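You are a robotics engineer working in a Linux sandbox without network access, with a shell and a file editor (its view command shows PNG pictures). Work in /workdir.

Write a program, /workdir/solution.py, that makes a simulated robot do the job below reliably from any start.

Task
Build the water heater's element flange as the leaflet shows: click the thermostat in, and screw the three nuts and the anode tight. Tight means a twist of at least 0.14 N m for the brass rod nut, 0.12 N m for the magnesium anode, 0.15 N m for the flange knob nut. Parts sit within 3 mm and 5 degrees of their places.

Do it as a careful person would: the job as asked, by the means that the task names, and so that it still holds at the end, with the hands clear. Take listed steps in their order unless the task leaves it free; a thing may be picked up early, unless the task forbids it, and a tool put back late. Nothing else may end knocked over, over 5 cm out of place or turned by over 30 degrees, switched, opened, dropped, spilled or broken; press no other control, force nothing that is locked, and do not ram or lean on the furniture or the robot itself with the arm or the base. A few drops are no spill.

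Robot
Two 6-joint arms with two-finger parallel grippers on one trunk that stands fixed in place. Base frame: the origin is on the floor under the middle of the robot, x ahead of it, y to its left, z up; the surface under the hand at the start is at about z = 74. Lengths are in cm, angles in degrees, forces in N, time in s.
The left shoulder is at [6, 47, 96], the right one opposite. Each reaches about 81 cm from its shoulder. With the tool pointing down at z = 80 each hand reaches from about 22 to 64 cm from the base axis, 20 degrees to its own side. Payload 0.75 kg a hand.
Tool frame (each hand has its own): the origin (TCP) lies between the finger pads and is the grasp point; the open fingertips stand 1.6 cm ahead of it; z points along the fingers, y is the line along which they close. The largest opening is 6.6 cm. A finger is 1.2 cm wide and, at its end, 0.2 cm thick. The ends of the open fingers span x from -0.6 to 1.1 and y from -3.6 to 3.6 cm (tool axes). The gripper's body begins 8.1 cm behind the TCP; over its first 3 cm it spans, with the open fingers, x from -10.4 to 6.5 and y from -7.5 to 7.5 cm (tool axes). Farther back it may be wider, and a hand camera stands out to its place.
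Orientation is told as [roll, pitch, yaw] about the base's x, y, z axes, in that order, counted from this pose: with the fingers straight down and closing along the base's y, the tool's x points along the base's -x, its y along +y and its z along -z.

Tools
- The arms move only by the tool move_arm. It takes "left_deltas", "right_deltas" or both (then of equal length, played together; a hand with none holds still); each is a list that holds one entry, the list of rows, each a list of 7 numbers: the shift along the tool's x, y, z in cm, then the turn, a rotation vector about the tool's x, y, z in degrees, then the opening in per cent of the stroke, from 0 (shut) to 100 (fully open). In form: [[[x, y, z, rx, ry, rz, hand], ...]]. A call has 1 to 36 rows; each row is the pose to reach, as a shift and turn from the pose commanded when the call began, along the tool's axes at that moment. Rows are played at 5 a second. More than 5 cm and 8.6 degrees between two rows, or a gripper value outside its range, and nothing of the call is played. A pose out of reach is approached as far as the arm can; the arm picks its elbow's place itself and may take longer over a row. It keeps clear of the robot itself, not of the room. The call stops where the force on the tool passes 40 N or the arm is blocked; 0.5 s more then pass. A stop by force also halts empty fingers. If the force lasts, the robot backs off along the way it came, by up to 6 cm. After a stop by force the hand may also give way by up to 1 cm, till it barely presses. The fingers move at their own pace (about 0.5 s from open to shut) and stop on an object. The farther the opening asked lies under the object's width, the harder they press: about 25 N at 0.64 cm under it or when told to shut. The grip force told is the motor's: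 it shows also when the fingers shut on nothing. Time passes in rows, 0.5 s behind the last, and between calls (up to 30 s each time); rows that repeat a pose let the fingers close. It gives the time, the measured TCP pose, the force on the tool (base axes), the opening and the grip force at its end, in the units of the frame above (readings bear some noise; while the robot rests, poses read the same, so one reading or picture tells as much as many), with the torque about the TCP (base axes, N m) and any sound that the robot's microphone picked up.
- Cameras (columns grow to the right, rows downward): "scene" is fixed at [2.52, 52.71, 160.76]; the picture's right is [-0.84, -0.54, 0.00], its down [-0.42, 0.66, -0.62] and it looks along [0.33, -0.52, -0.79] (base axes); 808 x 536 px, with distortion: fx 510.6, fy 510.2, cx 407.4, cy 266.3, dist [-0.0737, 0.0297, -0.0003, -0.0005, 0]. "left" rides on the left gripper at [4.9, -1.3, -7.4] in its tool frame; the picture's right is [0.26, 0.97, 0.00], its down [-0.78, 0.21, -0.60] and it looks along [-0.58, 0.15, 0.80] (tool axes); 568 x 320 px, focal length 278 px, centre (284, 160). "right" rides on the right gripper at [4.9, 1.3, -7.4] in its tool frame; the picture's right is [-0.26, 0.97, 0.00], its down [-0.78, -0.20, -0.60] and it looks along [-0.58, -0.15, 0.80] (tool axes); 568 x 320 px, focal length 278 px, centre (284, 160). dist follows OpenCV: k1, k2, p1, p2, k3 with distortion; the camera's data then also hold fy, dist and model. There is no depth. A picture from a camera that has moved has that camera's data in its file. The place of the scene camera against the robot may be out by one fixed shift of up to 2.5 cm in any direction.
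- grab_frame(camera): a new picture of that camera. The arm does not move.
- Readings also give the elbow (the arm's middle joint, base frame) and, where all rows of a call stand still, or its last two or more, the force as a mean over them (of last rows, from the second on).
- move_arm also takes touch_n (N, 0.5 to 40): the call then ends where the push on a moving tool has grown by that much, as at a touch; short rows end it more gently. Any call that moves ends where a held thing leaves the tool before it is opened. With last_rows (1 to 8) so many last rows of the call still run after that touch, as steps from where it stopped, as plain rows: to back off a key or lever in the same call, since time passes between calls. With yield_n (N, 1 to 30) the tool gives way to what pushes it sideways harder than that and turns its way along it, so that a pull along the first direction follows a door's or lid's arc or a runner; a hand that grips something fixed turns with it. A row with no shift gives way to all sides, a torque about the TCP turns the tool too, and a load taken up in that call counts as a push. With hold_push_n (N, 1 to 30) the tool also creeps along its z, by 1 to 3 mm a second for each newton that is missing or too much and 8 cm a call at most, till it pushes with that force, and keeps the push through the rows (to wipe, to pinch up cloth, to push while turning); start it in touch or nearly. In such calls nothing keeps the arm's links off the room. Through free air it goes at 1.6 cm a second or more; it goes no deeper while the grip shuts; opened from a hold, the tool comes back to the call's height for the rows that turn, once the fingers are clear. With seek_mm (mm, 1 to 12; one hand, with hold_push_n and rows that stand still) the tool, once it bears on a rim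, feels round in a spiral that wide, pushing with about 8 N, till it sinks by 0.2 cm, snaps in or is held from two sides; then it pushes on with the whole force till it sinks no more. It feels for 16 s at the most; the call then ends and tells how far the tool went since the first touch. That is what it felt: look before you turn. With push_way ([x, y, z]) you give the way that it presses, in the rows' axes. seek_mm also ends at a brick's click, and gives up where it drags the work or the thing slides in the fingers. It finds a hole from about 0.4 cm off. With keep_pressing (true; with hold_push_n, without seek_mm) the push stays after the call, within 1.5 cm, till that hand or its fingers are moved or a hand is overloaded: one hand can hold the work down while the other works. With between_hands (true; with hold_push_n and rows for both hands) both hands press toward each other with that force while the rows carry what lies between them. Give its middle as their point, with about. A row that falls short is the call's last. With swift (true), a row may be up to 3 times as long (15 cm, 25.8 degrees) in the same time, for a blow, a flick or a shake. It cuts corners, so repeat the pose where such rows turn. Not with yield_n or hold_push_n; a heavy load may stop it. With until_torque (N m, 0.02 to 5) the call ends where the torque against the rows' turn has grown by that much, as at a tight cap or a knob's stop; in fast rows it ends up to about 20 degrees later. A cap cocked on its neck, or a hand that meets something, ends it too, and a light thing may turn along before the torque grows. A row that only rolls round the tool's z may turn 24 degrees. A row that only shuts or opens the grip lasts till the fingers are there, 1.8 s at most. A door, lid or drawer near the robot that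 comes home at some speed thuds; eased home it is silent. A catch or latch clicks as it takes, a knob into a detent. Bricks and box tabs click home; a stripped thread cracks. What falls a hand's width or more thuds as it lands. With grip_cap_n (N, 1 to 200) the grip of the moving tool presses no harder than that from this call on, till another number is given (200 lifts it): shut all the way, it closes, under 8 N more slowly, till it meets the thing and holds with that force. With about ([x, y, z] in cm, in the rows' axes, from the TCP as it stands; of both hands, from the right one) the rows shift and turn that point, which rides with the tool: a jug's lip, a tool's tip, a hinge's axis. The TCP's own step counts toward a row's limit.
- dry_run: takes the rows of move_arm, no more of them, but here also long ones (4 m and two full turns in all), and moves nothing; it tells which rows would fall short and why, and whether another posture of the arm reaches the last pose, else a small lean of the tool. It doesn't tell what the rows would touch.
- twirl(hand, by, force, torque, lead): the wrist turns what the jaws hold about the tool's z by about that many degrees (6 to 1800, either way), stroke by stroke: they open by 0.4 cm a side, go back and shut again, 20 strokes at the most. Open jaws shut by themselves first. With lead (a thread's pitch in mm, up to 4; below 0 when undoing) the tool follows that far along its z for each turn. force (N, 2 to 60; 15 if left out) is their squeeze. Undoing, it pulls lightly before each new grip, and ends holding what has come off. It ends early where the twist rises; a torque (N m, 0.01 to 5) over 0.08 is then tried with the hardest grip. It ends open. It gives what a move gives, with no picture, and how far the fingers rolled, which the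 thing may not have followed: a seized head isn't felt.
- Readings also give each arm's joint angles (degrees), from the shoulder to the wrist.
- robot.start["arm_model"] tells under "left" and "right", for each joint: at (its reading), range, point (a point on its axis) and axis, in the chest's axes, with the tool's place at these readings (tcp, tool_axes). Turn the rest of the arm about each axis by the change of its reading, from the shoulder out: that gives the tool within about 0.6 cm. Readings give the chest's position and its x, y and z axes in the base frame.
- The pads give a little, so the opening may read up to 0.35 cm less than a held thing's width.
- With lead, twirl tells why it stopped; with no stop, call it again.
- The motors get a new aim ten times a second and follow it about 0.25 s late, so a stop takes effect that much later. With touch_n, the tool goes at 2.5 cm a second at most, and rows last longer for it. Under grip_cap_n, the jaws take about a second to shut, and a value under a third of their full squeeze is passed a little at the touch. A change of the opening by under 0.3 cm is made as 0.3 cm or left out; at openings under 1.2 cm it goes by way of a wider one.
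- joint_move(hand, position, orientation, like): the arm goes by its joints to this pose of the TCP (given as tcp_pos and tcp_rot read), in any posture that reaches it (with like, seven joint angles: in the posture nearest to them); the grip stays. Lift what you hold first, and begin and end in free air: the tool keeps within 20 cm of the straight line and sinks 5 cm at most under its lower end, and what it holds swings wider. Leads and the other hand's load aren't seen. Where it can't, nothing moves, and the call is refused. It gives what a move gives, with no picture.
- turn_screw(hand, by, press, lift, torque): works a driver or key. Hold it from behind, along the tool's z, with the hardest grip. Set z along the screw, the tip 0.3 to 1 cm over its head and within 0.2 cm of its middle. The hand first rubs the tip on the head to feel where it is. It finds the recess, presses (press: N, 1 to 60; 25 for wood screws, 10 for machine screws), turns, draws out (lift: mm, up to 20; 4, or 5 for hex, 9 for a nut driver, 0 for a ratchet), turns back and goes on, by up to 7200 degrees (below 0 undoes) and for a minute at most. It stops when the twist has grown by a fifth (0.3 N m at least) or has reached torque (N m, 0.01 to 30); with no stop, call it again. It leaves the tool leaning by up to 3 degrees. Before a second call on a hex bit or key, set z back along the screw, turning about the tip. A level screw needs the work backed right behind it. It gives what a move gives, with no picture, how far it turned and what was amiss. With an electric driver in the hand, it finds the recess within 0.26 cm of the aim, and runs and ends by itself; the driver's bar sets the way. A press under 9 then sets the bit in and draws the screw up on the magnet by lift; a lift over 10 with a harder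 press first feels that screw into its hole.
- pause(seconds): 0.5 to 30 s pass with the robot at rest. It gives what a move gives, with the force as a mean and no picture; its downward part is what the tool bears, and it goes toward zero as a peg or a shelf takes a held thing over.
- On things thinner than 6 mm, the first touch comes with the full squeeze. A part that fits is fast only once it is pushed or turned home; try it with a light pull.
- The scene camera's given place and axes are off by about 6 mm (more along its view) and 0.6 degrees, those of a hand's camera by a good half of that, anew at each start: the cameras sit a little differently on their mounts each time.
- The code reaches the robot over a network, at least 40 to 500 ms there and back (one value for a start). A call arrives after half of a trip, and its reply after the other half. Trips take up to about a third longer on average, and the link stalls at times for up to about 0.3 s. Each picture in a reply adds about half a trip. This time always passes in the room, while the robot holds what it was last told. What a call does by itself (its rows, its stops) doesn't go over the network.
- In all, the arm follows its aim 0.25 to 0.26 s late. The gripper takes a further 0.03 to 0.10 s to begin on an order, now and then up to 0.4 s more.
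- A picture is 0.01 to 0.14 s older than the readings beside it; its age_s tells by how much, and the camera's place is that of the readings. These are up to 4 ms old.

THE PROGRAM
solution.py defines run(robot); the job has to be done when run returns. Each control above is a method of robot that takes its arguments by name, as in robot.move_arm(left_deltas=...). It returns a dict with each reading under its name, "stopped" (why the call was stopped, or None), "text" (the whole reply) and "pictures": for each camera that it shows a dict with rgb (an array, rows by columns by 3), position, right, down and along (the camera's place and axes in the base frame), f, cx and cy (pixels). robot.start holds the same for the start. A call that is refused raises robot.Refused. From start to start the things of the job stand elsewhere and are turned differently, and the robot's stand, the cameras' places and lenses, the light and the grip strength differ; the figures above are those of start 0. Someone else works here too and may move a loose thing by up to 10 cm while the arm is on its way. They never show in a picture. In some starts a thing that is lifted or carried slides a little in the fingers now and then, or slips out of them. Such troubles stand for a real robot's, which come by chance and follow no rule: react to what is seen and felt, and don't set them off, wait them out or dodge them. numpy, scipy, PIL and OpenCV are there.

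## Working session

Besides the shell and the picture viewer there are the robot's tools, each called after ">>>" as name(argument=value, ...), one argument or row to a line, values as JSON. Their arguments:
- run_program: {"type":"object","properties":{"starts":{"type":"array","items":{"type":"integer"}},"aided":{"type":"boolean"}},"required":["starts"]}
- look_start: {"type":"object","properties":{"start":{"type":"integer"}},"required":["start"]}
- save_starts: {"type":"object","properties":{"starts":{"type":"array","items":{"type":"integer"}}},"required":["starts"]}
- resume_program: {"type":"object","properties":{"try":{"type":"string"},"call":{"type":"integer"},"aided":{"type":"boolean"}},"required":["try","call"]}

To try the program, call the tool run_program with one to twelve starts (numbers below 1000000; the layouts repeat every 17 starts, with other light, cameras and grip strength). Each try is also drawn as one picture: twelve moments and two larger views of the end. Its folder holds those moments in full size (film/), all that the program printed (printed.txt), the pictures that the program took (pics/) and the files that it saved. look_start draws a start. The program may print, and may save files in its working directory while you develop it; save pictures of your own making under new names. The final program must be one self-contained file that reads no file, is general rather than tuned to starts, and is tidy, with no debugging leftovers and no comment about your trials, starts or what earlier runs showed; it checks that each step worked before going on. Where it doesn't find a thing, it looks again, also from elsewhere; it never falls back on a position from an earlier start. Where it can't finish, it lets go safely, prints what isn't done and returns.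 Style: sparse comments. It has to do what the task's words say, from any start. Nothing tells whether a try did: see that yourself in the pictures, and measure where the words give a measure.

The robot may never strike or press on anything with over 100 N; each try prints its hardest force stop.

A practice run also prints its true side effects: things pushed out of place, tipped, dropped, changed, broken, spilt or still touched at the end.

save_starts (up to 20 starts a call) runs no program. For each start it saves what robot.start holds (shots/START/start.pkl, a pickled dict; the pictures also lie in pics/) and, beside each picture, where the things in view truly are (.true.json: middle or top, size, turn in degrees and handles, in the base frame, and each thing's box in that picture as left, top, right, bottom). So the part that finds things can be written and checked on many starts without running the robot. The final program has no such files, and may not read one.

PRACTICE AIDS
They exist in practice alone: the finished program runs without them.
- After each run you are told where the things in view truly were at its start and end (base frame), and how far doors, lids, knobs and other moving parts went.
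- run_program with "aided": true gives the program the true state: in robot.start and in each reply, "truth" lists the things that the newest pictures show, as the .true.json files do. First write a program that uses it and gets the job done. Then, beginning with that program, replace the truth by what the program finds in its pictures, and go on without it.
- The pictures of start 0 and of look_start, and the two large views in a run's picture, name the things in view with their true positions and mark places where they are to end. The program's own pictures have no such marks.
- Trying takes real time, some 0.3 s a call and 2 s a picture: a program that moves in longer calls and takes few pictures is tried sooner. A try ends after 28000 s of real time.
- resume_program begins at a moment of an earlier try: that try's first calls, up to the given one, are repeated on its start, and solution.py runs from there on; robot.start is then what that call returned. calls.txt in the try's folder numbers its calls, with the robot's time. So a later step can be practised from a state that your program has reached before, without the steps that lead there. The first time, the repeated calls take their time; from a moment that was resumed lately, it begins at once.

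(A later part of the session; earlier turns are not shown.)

```bash
cd /workdir && cat src/30_parts.py src/40_cell.py
```

```text
# ---------------------------------------------------------------- the parts

# The frame of the work has its origin under the middle of the carrier, on the board.
BOARD_HEIGHT, TABLE = 74.9, -0.9
ROD, SOCKET, BOSS, STUDS = vec(0, 1.2), vec(-3.4, -2.0), vec(1.2, -3.1), (vec(0, 7), vec(0, -7))
PEDESTAL_TOP, ROD_TOP, SOCKET_TOP, SHOULDER_TOP, STUD_TOP = 3.6, 17.8, 1.5, 3.5, 5.4
BLOCK_HEIGHT, GASKET_SEAT = 2.6, 3.75


def post(x, y, r, z0, z1, ring=0.0):
    return (x, y, 0, 0, ring, r, z0, z1)


def slab(x0, x1, y0, y1, z0, z1):
    return ((x0 + x1) / 2, (y0 + y1) / 2, (x1 - x0) / 2, (y1 - y0) / 2, 0, 0, z0, z1)


BOARD = vec(*slab(-21, 15, -45, 45, -9, 0))


def bulk_gap(bulk, balls):
    """Distance of each ball from the nearest of some posts, rings and slabs."""
    d = np.abs(balls[:, None, :2] - bulk[:, :2]) - bulk[:, 2:4]
    a = np.linalg.norm(np.maximum(d, 0), axis=-1) + np.minimum(d.max(-1), 0)
    a = np.where(bulk[:, 4] > 0, np.abs(a - bulk[:, 4]), a) - bulk[:, 5]
    b = np.maximum(bulk[:, 6] - balls[:, 2:3], balls[:, 2:3] - bulk[:, 7])
    return (np.hypot(np.maximum(a, 0), np.maximum(b, 0)) + np.minimum(np.maximum(a, b), 0)).min(1) - balls[:, 3]


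FACE = "top bottom side face"
# For each kind: the solids whose edges show, and the bulk that takes up room.
SHAPES = {
    "carrier": ([Solid(0, 0, 0, 0.76, (6, 9), "dark"), Solid(*ROD, 1, 3.4, 2.41, "light", FACE),
                 Solid(*ROD, 3.6, 17.6, 0.276, "any", "top side"),
                 *[Solid(*s, 1, 3.5, 0.8, "any", "side", 6) for s in STUDS],
                 *[Solid(*s, 3.5, 5.2, 0.27, "any", "top side") for s in STUDS],
                 Solid(*SOCKET, 1, 1.48, (1.3, 1.59), "light", "top face"),
                 Solid(*SOCKET, 1, 1.48, (0.99, 1.3), "dark", "top", hole=True)],
                [slab(-6, 6, -9, 9, 0, 1), post(*ROD, 2.45, 1, PEDESTAL_TOP), post(*ROD, 0.3, 1, ROD_TOP),
                 post(*SOCKET, 2, 1, 1.5), *[post(*s, 0.8, 1, 3.5) for s in STUDS],
                 *[post(*s, 0.3, 1, STUD_TOP) for s in STUDS]]),
    "block": ([Solid(0, 0, 0.1, 2.45, 2.3), Solid(0, 0, 0, BLOCK_HEIGHT, 0.4, "dark", "top bottom", hole=True)],
              [post(0, 0, 2.3, 0, BLOCK_HEIGHT)]),
    "nut": ([Solid(0, 0, 0.35, 1.33, 1.17, "brass"), Solid(0, 0, 0, 0.35, 0.85, "brass", "bottom side"),
             Solid(0, 0, 0, 1.4, 0.31, "dark", "top bottom", hole=True)],
            [post(0, 0, 1.25, 0, 1.4)]),
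    "knob": ([Solid(0, 0, 0.3, 2.3, 1.22, "red"), Solid(0, 0, 0, 0.3, 1.0, "brass", "bottom side"),
              Solid(0, 0, 0, 2.4, 0.42, "dark", "top bottom", hole=True)],
             [post(0, 0, 1.3, 0, 2.4)]),
    "thermostat": ([Solid(0, 0, 0, 2.15, (0.98, 1.28), "red"), Solid(0, 0, 2.2, 12.4, 0.24, "red", "top side")],
                   [slab(-1, 1, -1.3, 1.3, 0, 2.2), post(0, 0, 0.25, 2.2, 12.5)]),
    "tray": ([Solid(0, 0, 0, 0.63, (1.74, 2.03), "any", FACE)], [slab(-1.75, 1.75, -2.05, 2.05, 0, 0.65)]),
    "flange": ([Solid(0, 0, 0.05, 0.25, 8.17, "blue"), Solid(0, 0, 0.3, 1.18, 4.53, "any", "top face"),
                Solid(*ROD, 1.2, 15.3, 2.64, "any", "top side"), Solid(*SOCKET, 1.2, 10.8, 0.54, "any", "side"),
                Solid(*BOSS, 1.2, 2.3, 0.815, "light", "top face", 6), Solid(*BOSS, 1.2, 2.3, 0.41, "dark", "top", hole=True),
                *[Solid(*s, 0, 0.25, 0.45, "any", "top", hole=True) for s in STUDS]],
               [post(0, 0, 8.15, 0, 0.25), post(0, 0, 4.6, 0, 1.2), post(*ROD, 2.65, 0, 15.6), post(*SOCKET, 0.55, 0, 11.4),
                post(*BOSS, 0.82, 0, 2.3)]),
    "gasket": ([Solid(0, 0, 0, 1.2, 5.58, "dark")], [post(0, 0, 0.47, 0, 1.2, ring=5.13)]),
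    "anode": ([Solid(0, 0, 1.0, 18.4, 1.05)], [post(0, 0, 1.05, 0, 18.5)]),
    "cup": ([Solid(0, 0, 0, 4.4, 2.3, "any", FACE)], [post(0, 0, 0.6, 0, 4.5, ring=1.8)]),
}


class Part(Node):
    def __init__(self, kind, pose, parent=None):
        solids, bulk = SHAPES[kind]
        super().__init__(pose, parent=parent, solids=solids)
        self.kind, self.bulk = kind, np.array(bulk, float)
        self.seated = self.datum = False
        self.trust, self.distance = 0.0, np.inf  # how well and from how far it was last seen
        self.height = self.bulk[:, 7].max()
        self.radius = (np.linalg.norm(np.abs(self.bulk[:, :2]) + self.bulk[:, 2:4], axis=1) + self.bulk[:, 4:6].sum(1)).max()
        rings = []
        for x, y, hx, hy, ring, r, z0, z1 in self.bulk:
            reach = np.hypot(hx, hy) + ring + r
            a = np.linspace(0, 2 * np.pi, int(6 + 3 * reach), endpoint=False)
            for z in np.linspace(z0, z1, int(2 + (z1 - z0) / 3)):
                rings.append(np.c_[x + reach * np.cos(a), y + reach * np.sin(a), 0 * a + z])
        self.skin = np.concatenate(rings)

    def put(self, pose, parent=None):
        self.parent = parent
        self.local = self.prior = self.local_of(pose)

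    @property
    def middle(self):
        return self.pose([0, 0, self.height / 2])

    def balls(self, pose, girth=1.0):
        return np.c_[pose(self.skin * [girth, girth, 1]), np.zeros(len(self.skin))]

    def gap(self, balls):
        gaps = np.full(len(balls), 9.0)
        near = np.linalg.norm(balls[:, :3] - self.middle, axis=1) < np.hypot(self.radius, self.height / 2) + 4 + balls[:, 3]
        gaps[near] = bulk_gap(self.bulk, np.c_[self.pose.inv(balls[near, :3]), balls[near, 3]])
        return gaps

    def clashes(self, other):
        return other.gap(self.balls(self.pose.shifted(0.3 * UP), 0.6)).min() < -0.1


# ---------------------------------------------------------------- the work cell

REST = vec(-10, -40, 135, 0, 80, 0)
CLEAR_SIGHT = vec(-0.69, -0.12, 0.71)  # from the right camera, just past the fingertips


def moved(balls, pose):
    return np.c_[pose(balls[:, :3]), balls[:, 3]]


class Cell:
    """Both arms and all that stands round them: moves clear of things and looks at them."""

    def __init__(self, robot):
        self.robot, self.arms = robot, [Arm(robot, side) for side in SIDES]
        self.carrier = Part("carrier", Pose())
        self.carrier.seated = self.carrier.datum = True
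        self.parts = [self.carrier]
        self.mishaps, self.plan, self.scene = [], None, None
        for arm in self.arms:
            fit_mount(arm, [robot.start["pictures"][arm.side]])
        # One Kalman filter holds the errors of both arms and the carrier's shift and turn.
        self.errors = np.zeros(39)
        self.doubt = np.diag(np.r_[self.arms[0].spread, self.arms[1].spread, 2.5, 2.5, 2] ** 2)
        self.set_origin(Pose([48, 0, BOARD_HEIGHT]))

    def calibrate(self, errors):
        base = self.origin.nudged(np.r_[errors[36:38], 0, 0, 0, errors[38]])
        for arm, own in zip(self.arms, (errors[:18], errors[18:36])):
            arm.base = base
            arm.calibrate(own)

    def loosen(self, shift):
        """The carrier stands free and may have crept."""
        self.doubt[36:, 36:] += np.diag(vec(shift, shift, 6 * shift) ** 2)

    def set_origin(self, origin):
        self.origin = origin
        self.calibrate(self.errors)
        front = origin.inv([0, 0, 0])[0]
        table = slab(-30, 60, -80, 80, -9, TABLE)
        platform = slab(front - 40, front + 17.7, -70, 70, 2.5, 8.5)
        leaflet = [slab(17.5 + 0.3 * z, 40, -32, 32, z, z + 6) for z in range(-1, 26, 6)]
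        walls = [slab(-60, 60, 66, 80, -9, 90), slab(-60, 60, -80, -66, -9, 90)]
        self.room = np.array([BOARD, table, platform, *leaflet, *walls])
        self.platform = Node(Pose(), solids=[Solid(*platform[:2], *platform[6:], platform[2:4])])

    def loose(self, kind=None):
        return [part for part in self.parts if not part.seated and not part.parent and kind in (None, part.kind)]

    def with_riders(self, part):
        return [part] + [other for other in self.parts if other.parent is part]

    def besides(self, things):
        return [part for part in self.parts if part not in things]

    def mishaps_near(self, part):
        return sum(np.linalg.norm(place - part.middle) < 3 for place in self.mishaps)

    def other(self, arm):
        return self.arms[arm is self.arms[0]]

    def arm_balls(self, arm, q, hand):
        _, elbow, wrist, tool = arm.links(q + arm.errors[:6])
        limbs = np.r_[np.linspace(elbow / 3, elbow, 4), np.linspace(elbow, wrist, 8)[1:]]
        return moved(np.r_[moved(hand, tool), np.c_[limbs, np.full(len(limbs), 3.6)]], arm.stand)

    def gaps(self, arm, path, opening=None, ignore=(), loaded=True):
        """For each joint position, the distance of each ball of the arm (and its load) from the things."""
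        hand = hand_balls(arm.grip if opening is None else opening, arm.sign)
        if loaded and arm.held:
            hand = np.r_[arm.held.balls(arm.held.local), hand]
        balls = np.concatenate([self.arm_balls(arm, q, hand) for q in path])
        gaps = bulk_gap(self.room, balls)
        for part in self.parts:
            if part is not arm.held and part not in ignore:
                gaps = np.minimum(gaps, part.gap(balls))
        return gaps.reshape(len(path), -1)

    def apart(self, arm, path, theirs=None):
        """For each joint position, the distance from the other arm at all of its positions."""
        other = self.other(arm)
        hand, their_hand = hand_balls(FULL_OPENING, arm.sign)[::2], hand_balls(FULL_OPENING, other.sign)[::2]
        mine = np.concatenate([self.arm_balls(arm, q, hand) for q in path])
        theirs = np.concatenate([self.arm_balls(other, q, their_hand) for q in theirs or [other.aim]])
        return ((cdist(mine[:, :3], theirs[:, :3]) - theirs[:, 3]).min(1) - mine[:, 3]).reshape(len(path), -1).min(1) - 2

    def leg_gap(self, arm, a, b):
        """The least gap on the way from a to b, beyond the gap that its ends allow."""
        n = int(np.abs(b - a).max() / 2.2) + 3
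        path = np.linspace(a, b, n)
        gaps = np.c_[self.gaps(arm, path), self.apart(arm, path)]
        ends = np.minimum(gaps[0] + 0.3 * np.arange(n)[:, None], gaps[-1] + 0.3 * np.arange(n)[::-1, None])
        return (gaps - np.minimum(0.8 * ends - 0.1, 2.0)).min()

    def route(self, arm, goal):
        """Corners of a way to a joint position, over or round whatever is there."""
        def detours(q):
            tool = arm.tool_at(q)
            poses = [tool.shifted(h * UP - back * tool.R[:, 2]) for h, back in ((5, 0), (2, 6), (12, 0), (12, 7), (22, 2), (24, 9))]
            found = [np.clip(arm.solve(pose), JOINT_LOW, JOINT_HIGH) for pose in poses]
            return [q] + [v for v in found if np.abs(v - q).max() < 75 and self.gaps(arm, [v]).min() > 1.5]

        if self.leg_gap(arm, arm.aim, goal) >= 0:
            return [goal]
        outs = [v for v in detours(arm.aim) if self.leg_gap(arm, arm.aim, v) >= 0]
        ins = [v for v in detours(goal) if self.leg_gap(arm, v, goal) >= 0]
        middles = [[], *[[v] for v in (REST, (REST + goal) / 2 - [0, 15, 0, 0, 0, 0], REST + [35, 0, -20, 0, 10, 0])]]
        routes = [[arm.aim, a, *m, b, goal] for a in outs for b in ins for m in middles[:1 if arm.held else 4]]
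        routes.sort(key=lambda r: np.linalg.norm(np.diff(r, axis=0) * [1, 1, 1, 0.3, 0.3, 0.2], axis=1).sum())
        for route in routes:
            if all(self.leg_gap(arm, a, b) >= 0 for a, b in zip(route[1:-2], route[2:-1])):
                return [q for a, b in zip(route[:-2], route[1:-1]) if np.abs(b - a).max() > 0.01 for q in (b, b)] + [goal]

    def make_way(self, arm, path):
        other = self.other(arm)
        if not other.held and self.apart(arm, path).min() < 1.5:
            self.travel(other, REST)

    def travel(self, arm, goal, grip=None):
        other = self.other(arm)
        if goal is not REST:
            self.make_way(arm, [goal])
        route = self.route(arm, goal)
        if route is None and goal is not REST and not other.held:
            self.travel(other, REST)
            route = self.route(arm, goal)
        if route is None:
            raise Trouble(f"no free way for the {arm.side} arm")
        if np.abs(goal - arm.aim).max() > 0.01:
            arm.play(route, pace=2.5 if arm.held else 3.5)
        if grip not in (None, arm.grip):
            arm.squeeze(grip)

    def view_pose(self, arm, point, heading, tilt, distance):
        R = tool_turn(heading, tilt)
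        return Pose(point - R @ (unit(CLEAR_SIGHT * [1, arm.sign, 1]) * distance + arm.eye.p), R)

    def hand_node(self, arm):
        return Node(arm.tool, screens=hand_screens(arm.opening))

    def snap(self, arm):
        """A picture with its camera placed by the arm's model."""
        picture = self.robot.grab_frame(camera=arm.side)["pictures"][arm.side]
        arm.read_camera(picture)
        view = View(picture, Node(arm.tool @ arm.eye))
        view.arm, view.q, view.opening = arm, arm.q, arm.opening
        view.screens = [Node(arm.eye.inv, parent=view.node, screens=hand_screens(arm.opening)), self.hand_node(self.other(arm))]
        return view

    def camera_model(self, view):
        """Pose of the view's camera by the arm's model, and its change with each of the arm's errors."""
        arm, J = view.arm, np.zeros((6, 39))
        pose = arm.tool_at(view.q) @ arm.eye
        for k in [*(np.arange(18) + 18 * self.arms.index(arm)), 36, 37, 38]:
            self.calibrate(self.errors + 0.01 * np.eye(39)[k])
            J[:, k] = pose.step_to(arm.tool_at(view.q) @ arm.eye) / 0.01
        self.calibrate(self.errors)
        return pose, J

    def learn_from(self, view, reach=0):
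        """Fits the camera to the seated parts and takes the result into the arm's model."""
        pose, J = self.camera_model(view)
        spread = J @ self.doubt @ J.T + np.diag(vec(0.035, 0.035, 0.035, 0.1, 0.1, 0.1) ** 2)
        node, things = view.node, [part for part in self.parts if part.datum]
        screens = self.besides(things)
        node.local, node.prior, node.info = pose, pose, np.linalg.inv(spread)
        if reach:
            swing_camera(view, things, screens, reach, (-4, 0, 4))
        hits, share = refine([view], things, screens, (10, 8, 6, 4, 3, 2) if reach else (5, 3, 2, 2))
        miss = pose.step_to(node.pose)
        locked = hits > (60 if reach else 20) and share > 0.55 and miss @ node.info @ miss < 60
        if locked:
            gain = self.doubt @ J.T @ node.info
            self.doubt = self.doubt - gain @ (spread - node.cov) @ gain.T
            self.errors = self.errors + gain @ miss
            self.calibrate(self.errors)
        else:
            node.local = pose
        node.info = None
        view.score = hits, share, miss
        return locked

    def look(self, arm):
        view = self.snap(arm)
        if not self.learn_from(view):
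            self.learn_from(view, 12)
        return view

    def fit(self, part, views, sigma, reaches=(10, 7, 5, 3, 2)):
        """Moves the part onto its outline in the views; gives count and share of the edges found."""
        lever, things = np.eye(6), self.with_riders(part)
        if part.parent:
            lever[:3, 3:] = np.radians(np.cross(part.pose.p - part.parent.tool(PAD), np.eye(3)))
        part.put(part.pose, part.parent)
        part.info = np.linalg.inv(lever @ np.diag(np.square(sigma)) @ lever.T)
        found = refine(views, things, self.besides(things), reaches)
        part.info = None
        return found

    def in_sight(self, arm, q, points, ignore):
        """The share of the points that the arm's camera would see from q."""
        eye, hidden = (arm.tool_at(q) @ arm.eye).p, np.zeros(len(points), bool)
        for node in self.besides(ignore) + [self.platform, self.hand_node(self.other(arm))]:
            back = node.pose.inv
            hidden |= np.any([crossed(planes, back(eye), back(points)) for planes in node.screens], 0)
        return 1 - hidden.mean()

    def find_view(self, arm, part, pose, point, heading, tilt, distance, theirs=None):
        """Joint position near the wished view of a point from which the part, at a pose, shows well."""
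        skin, best = pose(part.skin), (np.inf, None)
        reach = np.linalg.norm(skin - point, axis=1)
        marks = skin[reach <= max(np.median(reach), 7)]
        wishes = itertools.product((0, 12, -12, 25, -25, 40, -40, 60, -60), (0, 8, -8, 16, -16, 25, -25, 35, -35), (0, 2.5, 5, 9, 14))
        for cost, dh, dt, dd in sorted((abs(dh) / 12 + abs(dt) / 12 + dd / 2.5, dh, dt, dd) for dh, dt, dd in wishes):
            q = arm.solve(self.view_pose(arm, point, heading + dh, tilt + dt, distance + dd))
            if cost < best[0] and arm.slack(q) > 0 and self.gaps(arm, [q], FULL_OPENING).min() > 1.5:
                cost += 12 * (1 - self.in_sight(arm, q, marks, self.with_riders(part)))
                if cost < best[0] and (not theirs or self.apart(arm, [q], theirs)[0] > 1.6):
                    best = cost, q
        if best[1] is None:
            raise Trouble(f"the {arm.side} camera cannot get a view of the {part.kind}")
        return best[1]
```

```bash
cd /workdir && cat src/45_find.py src/50_grasp.py
```

```text
# ---------------------------------------------------------------- finding the parts

# For each kind: its colour, the height and radii of the disc or ring in which that shows, its least contrast,
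# and how far from that spot the part may be.
LOOKS = {"flange": ("blue", 0.3, 0, 8.1, 0.45, 1.5), "thermostat": ("red", 1.5, 0, 1.2, 0.3, 0.9),
         "gasket": ("dark", 0.8, 4.7, 5.6, 0.4, 1.0), "block": ("light", 2.5, 0.5, 2.0, 0.85, 0.9),
         "knob": ("red", 1.3, 0, 1.25, 0.33, 0.8), "nut": ("brass", 0.8, 0, 1.2, 0.33, 0.8),
         "anode": ("wood", 1.6, 0, 2.2, 0.3, 2.5)}
HOLDERS = {"anode": "cup", "thermostat": "tray"}
MESH = 0.4
GRID = np.stack(np.meshgrid(np.arange(-32, 28, MESH), np.arange(-60, 60, MESH), [0.0]), -1)[:, :, 0]
# Views for the right hand, mirrored for the left: the point to look at, heading, tilt and distance.
CARRIER_VIEWS = (((0, 0, 3), 45, 0, 40), ((0, 0, 8), 90, 5, 36), ((-6, 0, 0), 130, -10, 38), ((0, 0, 8), 60, 15, 30),
                 ((0, 0, 5), 5, 20, 30), ((0, 0, 8), 25, 40, 24), ((0, 0, 3), 20, 20, 21))
LOOKOUTS = (((-15, -22, 0), 100, -15, 40), ((0, -26, 0), 20, -12, 40), ((-18, -5, 0), 80, -20, 36), ((10, -12, 0), 45, -5, 36),
            ((-10, -42, 0), 30, -25, 38), ((12, -38, 0), 10, -15, 36))


def ramp(values, zero, one):
    return np.clip((values - zero) / (one - zero), 0, 1)


def ground_at(points):
    return np.where((np.abs(points[..., :2] - BOARD[:2]) < BOARD[2:4]).all(-1), 0.0, TABLE)


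def colours(view, seen):
    """How well each pixel has each of the parts' colours, judged against the board's."""
    logs = np.log(cv2.GaussianBlur(view.rgb.astype(np.float32), (0, 0), 0.6) + 8)
    board = view.sample(view.project(GRID), logs)[seen & (ground_at(GRID) == 0)]
    r, light, b = np.moveaxis(logs - np.median(board, 0), -1, 0)
    red, blue = r - light, b - light
    return {"red": ramp(red, 0.28, 0.45) * ramp(blue, -0.45, -0.3), "brass": ramp(blue, -0.3, -0.45) * ramp(red, 0.55, 0.4),
            "blue": ramp(blue - red, 0.35, 0.5), "dark": ramp(light, -0.45, -0.7) * ramp(red, 0.3, 0.15),
            "wood": ramp(red - blue, 0.1, 0.22) * ramp(light, -0.05, -0.3) * ramp(red - blue, 0.75, 0.55),
            "light": np.clip(light, -0.3, 0.6) * 3 + np.clip(blue - red, -0.3, 0.2) * 2}


def contrast(view, colour, level, seen, inside, around):
    """For each place on the grid, how much more of the colour there is inside a stencil than around it."""
    plan = view.sample(view.project(GRID + (ground_at(GRID) + level)[..., None] * UP), colour) * seen
    means, covers = [], []
    for stencil in (inside, around):
        weights = (stencil / stencil.sum()).astype(np.float32)
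        covers.append(cv2.filter2D(seen.astype(np.float32), -1, weights))
        means.append(cv2.filter2D(plan, -1, weights) / np.maximum(covers[-1], 0.3))
    return (means[0] - means[1]) * (np.minimum(*covers) > 0.5)


def stencil_grid(reach):
    steps = np.arange(-int(reach / MESH), int(reach / MESH) + 1) * MESH
    return np.meshgrid(steps, steps)


def spots(view, colour, seen, level, r0, r1, least):
    """Places where a disc or ring of the colour stands out, the plainest first."""
    r = np.hypot(*stencil_grid(r1 + 1.7))
    score = contrast(view, colour, level, seen, (r >= r0) & (r <= r1), (r < r0 - 0.5) | (np.abs(r - r1 - 1.1) < 0.6))
    score = cv2.GaussianBlur(score.astype(np.float32), (0, 0), 0.5)
    peaks = (score > least) & (score == cv2.dilate(score, np.ones((int(2 * r1 / MESH) | 1,) * 2)))
    return GRID[peaks][np.argsort(-score[peaks])][:10]


def resting(part, place, R):
    """The pose in which the part rests on the board or the table with its middle over a place."""
    pose = Pose(place - R @ [0, 0, part.height / 2], R)
    skin = pose(part.skin)
    return pose.shifted((ground_at(skin) - skin[:, 2]).max() * UP)


def attitudes(part, place):
    """Poses in which the part may be found: upright, leaning off the board's edge, or fallen over."""
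    yaws = {"flange": range(0, 360, 15), "thermostat": part.pose.yaw + np.arange(-75, 91, 15)}.get(part.kind, [0])
    turns, beyond = [rot_z(yaw) for yaw in yaws], np.abs(place[:2] - BOARD[:2]) - BOARD[2:4]
    if part.kind in ("block", "gasket") and abs(beyond.max()) < part.radius:
        outward = np.sign(place - [*BOARD[:2], 0]) * np.eye(3)[beyond.argmax()]
        turns += [turn(np.cross(UP, outward) * lean) for lean in vec(0.6, 1, 1.4) * np.degrees(-0.8 * TABLE / part.radius)]
    if part.kind in ("block", "knob", "nut"):
        turns += [rot_z(yaw) @ rot_y(90) for yaw in range(0, 180 if part.kind == "block" else 360, 15)]
        turns += [rot_y(180)] * (part.kind != "block")
    return [resting(part, place, R) for R in turns]


def locate(cell, part, views, poses, spread):
    """Puts the part at the best of these poses, each shifted by up to spread; gives the share of its edges found."""
    view, things, eye, starts, ends = views[0], cell.with_riders(part), views[0].node.pose.p, [], []
    for pose in poses:
        part.put(pose)
        edges, middle = Edges(view, things, cell.besides(things), 5.0), part.middle
        distance = np.linalg.norm(middle - eye)
        shift, _, score = edges.best_shift(max(3, spread * view.focal[0] / distance))
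        ray = view.ray(view.project(middle) + shift)
        distance = (middle - eye)[2] / ray[2] if ray[2] < -0.45 else distance
        starts.append((score + 0.1 * (pose.lean < 2), pose.shifted(eye + distance * ray - middle)))
    for _, pose in sorted(starts, key=lambda start: -start[0])[:6]:
        part.put(pose)
        sigma = [0.3, 0.3, 0.25, 4, 4, 1] if 2 < pose.lean < 60 else [0.3, 0.3, 0.12, 0.5, 0.5, 7]
        hits, share = cell.fit(part, views, sigma, (5, 3, 2, 2))
        ends.append((share * hits / (hits + 4), part.pose))
    share, pose = max(ends, key=lambda end: end[0] + 0.04 * (end[1].lean < 2))
    part.put(pose)
    return share


def open_ground(cell, view):
    screens = view.screens + [cell.platform] + [part for part in cell.parts if part.seated]
    seen = view.sees((GRID + UP).reshape(-1, 3), screens).reshape(GRID.shape[:2])
    seen &= unit(view.node.pose.p - GRID)[..., 2] > 0.42
    return seen if (seen & (ground_at(GRID) == 0)).sum() > 150 else None


def in_view(cell, view, part, border=4):
    screens = view.screens + [cell.platform] + cell.besides(cell.with_riders(part))
    return view.sees(part.pose(part.skin), screens, border).mean()


def take_stock(cell, view):
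    """Enters the loose parts that a view shows, in place of what was noted there before; gives those parts."""
    seen, shown = open_ground(cell, view), []
    if seen is None:
        return shown
    maps, rank, eye = colours(view, seen), list(LOOKS).index, view.node.pose.p
    for kind, (colour, *disc, spread) in LOOKS.items():
        for place in spots(view, maps[colour], seen, *disc):
            part, before = Part(kind, Pose(place)), cell.parts
            twins = [other for other in cell.loose(kind) if np.linalg.norm((other.middle - place)[:2]) < part.radius + spread]
            rivals = twins + [other for other in before if other.kind not in HOLDERS.values() and part.clashes(other)]
            if any(other in shown or other not in cell.loose() or rank(other.kind) < rank(kind) for other in rivals):
                continue
            cell.parts = cell.besides([thing for other in rivals for thing in cell.with_riders(other)]) + [part]
            if kind in HOLDERS and not any(other.kind == HOLDERS[kind] for other in cell.parts):
                cell.parts.append(Part(HOLDERS[kind], Pose(), part))
            part.put(twins[0].pose if twins else part.pose)
            part.trust = locate(cell, part, [view], attitudes(part, place) + [twin.pose for twin in twins], spread)
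            part.distance, whole = np.linalg.norm(part.middle - eye), in_view(cell, view, part)
            if part.trust < {"anode": 0.62, "flange": 0.55}.get(kind, 0.47) or whole < (0.35 if twins else 0.6):
                cell.parts = before
            elif twins and np.linalg.norm(twins[0].middle - part.middle) < 1.5 and (whole < 0.6 or twins[0].distance < part.distance - 8):
                cell.parts = before
                shown.append(twins[0])
            else:
                shown.append(part)
    for part in cell.loose():
        pose, near = part.pose, np.linalg.norm(part.middle - eye) < min(45, eye[2] / 0.45)
        if part not in shown and near and in_view(cell, view, part, 25) > 0.9:
            if locate(cell, part, [view], [pose], 1.5) < 0.35:
                cell.parts = cell.besides(cell.with_riders(part))
            part.put(pose)
    return shown


def find_carrier(cell, view):
    """The carrier's pose as a view shows it, or None."""
    cell.parts, best = [], (0, None)
    seen, (x, y) = open_ground(cell, view), stencil_grid(13)
    if seen is not None:
        maps, r = colours(view, seen), np.hypot(x - ROD[0], y - ROD[1])
        pedestal = np.clip(contrast(view, maps["light"], PEDESTAL_TOP, seen, r < 2.2, np.abs(r - 4) < 0.6), 0, 1)
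        for yaw in range(-20, 21, 5):
            u, v, _ = np.moveaxis(np.stack([x, y, 0 * x], -1) @ rot_z(yaw), -1, 0)
            beyond = np.maximum(np.abs(u) - 6, np.abs(v) - 9)
            score = pedestal * contrast(view, maps["dark"], 0.6, seen, (beyond < 0) & (r > 3), np.abs(beyond - 1.2) < 0.8)
            if score.max() > best[0]:
                best = (score.max(), Pose(GRID.reshape(-1, 3)[score.argmax()], rot_z(yaw)))
    carrier = Part("carrier", Pose())
    found = best[0] > 0.2 and locate(cell, carrier, [view], [best[1]], 1.0) > 0.45
    cell.parts = [cell.carrier]
    return Pose(carrier.pose.p * [1, 1, 0], rot_z(carrier.pose.yaw)) if found else None


def tour(cell, views):
    """Takes each hand's camera to those of the views that it can reach."""
    for arm in cell.arms:
        for point, heading, tilt, distance in views:
            q = arm.solve(cell.view_pose(arm, vec(1, arm.sign, 1) * point, arm.sign * heading, tilt, distance))
            if arm.slack(q) > 0 and cell.gaps(arm, [q]).min() > 2:
                cell.travel(arm, q, grip=FULL_OPENING)
                yield cell.snap(arm)
        cell.travel(arm, REST)


def overview(cell):
    for arm in cell.arms:
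        cell.travel(arm, REST)
    picture = cell.robot.grab_frame(camera="scene")["pictures"]["scene"]
    view = View(picture, Node(cell.origin.inv @ camera_pose(picture)))
    view.screens = [cell.hand_node(arm) for arm in cell.arms]
    return view


def survey(cell):
    """Finds the carrier, sets the arms' models right on it and notes where the parts are."""
    for arm in cell.arms:
        arm.glide(arm.tool.shifted(UP * max(0.1, 30 - arm.tool.p[2])))
    for view in itertools.chain([overview(cell)], tour(cell, [((x, -4, 0), 45, -10, 46) for x in (0, -8)])):
        pose = find_carrier(cell, view)
        if pose:
            break
    else:
        raise Trouble("the carrier was not found")
    view.node.local = pose.inv @ view.node.pose
    cell.set_origin(cell.origin @ pose)
    if not view.arm:
        take_stock(cell, view)
    locks = []
    for view in tour(cell, CARRIER_VIEWS):
        if cell.learn_from(view, 12 if view.arm in locks else 60):
            locks.append(view.arm)
            take_stock(cell, view)
    if min(map(locks.count, cell.arms)) < 2:
        raise Trouble("the hand cameras do not make out the carrier")


def search(cell, kind):
    """Looks for a part from above, then from one lookout after another."""
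    take_stock(cell, overview(cell))
    views = tour(cell, LOOKOUTS)
    while not cell.loose(kind):
        view = next(views, None)
        if view is None:
            raise Trouble(f"no {kind} was found")
        cell.learn_from(view)
        take_stock(cell, view)


def inspect(cell, kind, goal):
    """Looks closely at the loose part of a kind that lies best, and again from aside if it does not plainly stand."""
    poses, missed = [], []
    for aside in (0, 45, -45, 0, 25, -25, 0):
        if not cell.loose(kind):
            search(cell, kind)
        part = min(cell.loose(kind), key=lambda p: np.linalg.norm(p.middle - goal.p) + 40 * cell.mishaps_near(p))
        arm, place = cell.arms[int(part.middle[1] < 0)], part.middle
        heading, distance = bearing(place - arm.stand.p) + aside, 16 + 1.6 * max(part.radius, part.height / 2)
        cell.travel(arm, cell.find_view(arm, part, part.pose, place, heading, -8, distance), grip=FULL_OPENING)
        part.distance = np.inf
        view = cell.look(arm)
        found = [p for p in take_stock(cell, view) if p.kind == kind and np.linalg.norm(p.middle - place) < 3]
        raw(cell, view, kind, found)
        if not found:
            if part in missed:
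                cell.parts = cell.besides(cell.with_riders(part))
            missed.append(part)
            continue
        pose, axis = found[0].pose, 0 if kind == "flange" else 2
        if kind != "flange" and pose.lean < 3 or any(pose.R[:, axis] @ other.R[:, axis] > 0.98 for other in poses):
            return found[0]
        poses.append(pose)
    raise Trouble(f"no {kind} was made out")


# ---------------------------------------------------------------- choosing grips

PAD = vec(0.3, 0, 1.0)  # the spot of the finger that is set on a part
HEADINGS = range(-180, 180, 10)
# For each kind: its width, the heights to hold it at and the tilts of the tool, the best first.
HOLDS = {"thermostat": (2.6, [1.8], (36, 30, 43, 50, 56)), "block": (4.6, [1.35], (42, 35, 48, 53, 26, 15, 5)),
         "nut": (2.45, [1.15], (40, 32, 48, 55, 22, 10)), "knob": (2.55, [1.7, 2.2], (42, 34, 50, 57, 24, 10)),
         "flange": (5.3, [13.6], (75, 68, 82, 60, 50, 35, 20, 5)), "gasket": (0.95, [1.35], (42, 48, 53, 35, 25)),
         "anode": (2.1, [17.2], (40, 48, 32, 56, 24))}
KEYED = ("thermostat", "flange")
ROLLERS = {"block": 1.3, "knob": 1.3, "nut": 0.85}  # what may lie on its side, with the middle of its rim


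class Grip:
    """A way to hold a part: the tool's pose in the part's frame, and the part's width there."""

    def __init__(self, heading, tilt, spot, width, cost):
        R = tool_turn(heading, tilt)
        self.pose = Pose(spot - R @ PAD, R)
        self.heading, self.tilt, self.width, self.cost = heading, tilt, width, cost
        self.opening = min(FULL_OPENING, width + (1.1 if width < 1.5 else 1.5))

    def holds(self, arm):
        return abs(arm.opening + 0.1 - self.width) < 0.45


@functools.lru_cache
def grips(kind):
    """Families of grips that differ in their heading alone."""
    width, heights, tilts = HOLDS[kind]
    axis, asides = ROD if kind == "flange" else vec(0, 0), (5.12, -5.12) if kind == "gasket" else (0,)
    headings, widths = ((0, 90, 180, -90), (2.6, 2, 2.6, 2)) if kind == "thermostat" else (HEADINGS, [width] * 36)
    holds = [(height, tilt, 0.06 * i + 0.03 * j) for i, height in enumerate(heights) for j, tilt in enumerate(tilts)]
    if kind in ROLLERS:
        holds += [(ROLLERS[kind], tilt, 0.25) for tilt in (70, 90, 110, 135)]
    skew = 0.12 * np.abs(np.sin(np.radians(headings))) * (kind == "flange")
    return [[Grip(h, tilt, rot_z(h) @ [0, aside, height] + [*axis, 0], w, cost + extra) for h, w, extra in zip(headings, widths, skew)]
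            for height, tilt, cost in holds for aside in asides]


def backed(tool):
    return tool.shifted(0.8 * UP - 3.5 * tool.R[:, 2])


def roominess(cell, arm, part, poses, opening):
    """About 1 where the hand has room and reach to spare at all the poses, below 0 where it has none."""
    path = np.array([arm.solve(pose) for pose in poses])
    slack = arm.slack(path)
    if slack < 0 or np.abs(np.diff(path, axis=0)).max(initial=0) > 60:
        return -1.0
    gaps = cell.gaps(arm, path, opening, [part], loaded=False)
    hand = hand_balls(opening, arm.sign)
    wanted = np.full(gaps.shape[1], 1.5)
    wanted[:len(hand)] = np.clip(0.15 + 0.11 * (np.linalg.norm(hand[:, :3] - [0, 0, 1.7], axis=1) - opening / 2), 0.25, 1.2)
    return min((gaps / wanted).min() * 1.3 - 0.3, 0.5 + slack / 30, 1.0) - np.abs(path[0, 3::2]).sum() / 1500


class Access:
    """How well each grip serves to lift a part by rise from a pose, or to lower it there."""

    def __init__(self, cell, part, pose, rise=None):
        self.cell, self.part, self.pose, self.known = cell, part, pose, {}
        self.rise = rise or (6.5 if part.kind == "anode" else 3.0)

    def rate(self, arm, grip):
        tool = self.pose @ grip.pose
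        poses = [backed(tool), tool, tool.shifted(self.rise / 2 * UP), tool.shifted(self.rise * UP)]
        return roominess(self.cell, arm, self.part, poses, grip.opening) - grip.cost

    def ratings(self, arm, family):
        if (arm, family[0]) not in self.known:
            self.known[arm, family[0]] = vec(*[self.rate(arm, grip) for grip in family])
        return self.known[arm, family[0]]


class Plan:
    """The best arm and grip to carry a part from one pose to another."""

    def __init__(self, start, end, least=0.0):
        self.score, self.part, self.start, self.arm, self.entry = least, start.part, start, None, 0.0
        for arm, family in itertools.product(start.cell.arms, grips(self.part.kind)):
            if 1 - family[0].cost <= self.score or any(access.ratings(arm, family).max() <= self.score
                                                       for access in sorted((start, end), key=lambda a: -len(a.known))):
                continue
            takes, puts = start.ratings(arm, family), end.ratings(arm, family)
            i = j = np.minimum(takes, puts).argmax()
            if self.part.kind not in KEYED:
                i, j = takes.argmax(), puts.argmax()
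            if min(takes[i], puts[j]) > self.score:
                self.score, self.arm, self.grip = min(takes[i], puts[j]), arm, family[i]
                self.goal = end.pose @ Pose(R=rot_z(family[j].heading - family[i].heading))


def free_places(cell, part, goal):
    """Places on the board with room round them, those that lie best between the part and its goal first."""
    others, places, chosen = cell.besides([part]), [], []
    for x, y in itertools.product(np.arange(-18 + part.radius, 13 - part.radius, 2), np.arange(-36, 37, 2)):
        balls = part.balls(Pose([x, y, 0]))
        room = min(other.gap(balls).min() for other in others)
        if room > 1.5 and not any(Part(part.kind, Pose([x, y, 0])).clashes(other) for other in others):
            detour = np.hypot(x - part.middle[0], y - part.middle[1]) + 1.5 * np.hypot(x - goal.p[0], y - goal.p[1])
            places.append((detour + x - 4 * min(room, 5), x, y))
    for _, x, y in sorted(places):
        if all(np.hypot(x - u, y - v) > 5 for u, v, _ in chosen):
            chosen.append(vec(x, y, 0))
    return chosen[:12]


def stopover(cell, start, end, least):
    """A move to a place on the board from which the part has a better way to its goal, or None."""
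    part, best = start.part, None
    turns = [rot_z(yaw) for yaw in range(0, 360, 30)]
    if part.kind not in KEYED:
        turns = turns[:1] + [R @ rot_y(90) for R in turns if part.pose.lean > 60]
    for place in free_places(cell, part, end.pose):
        for R in turns:
            middle = Access(cell, part, resting(part, place, R))
            first = Plan(start, middle, least)
            second = first.arm and Plan(middle, end, least)
            if second and second.arm:
                best, least = first, min(first.score, second.score)
        if least > 0.55:
            break
    return best
```

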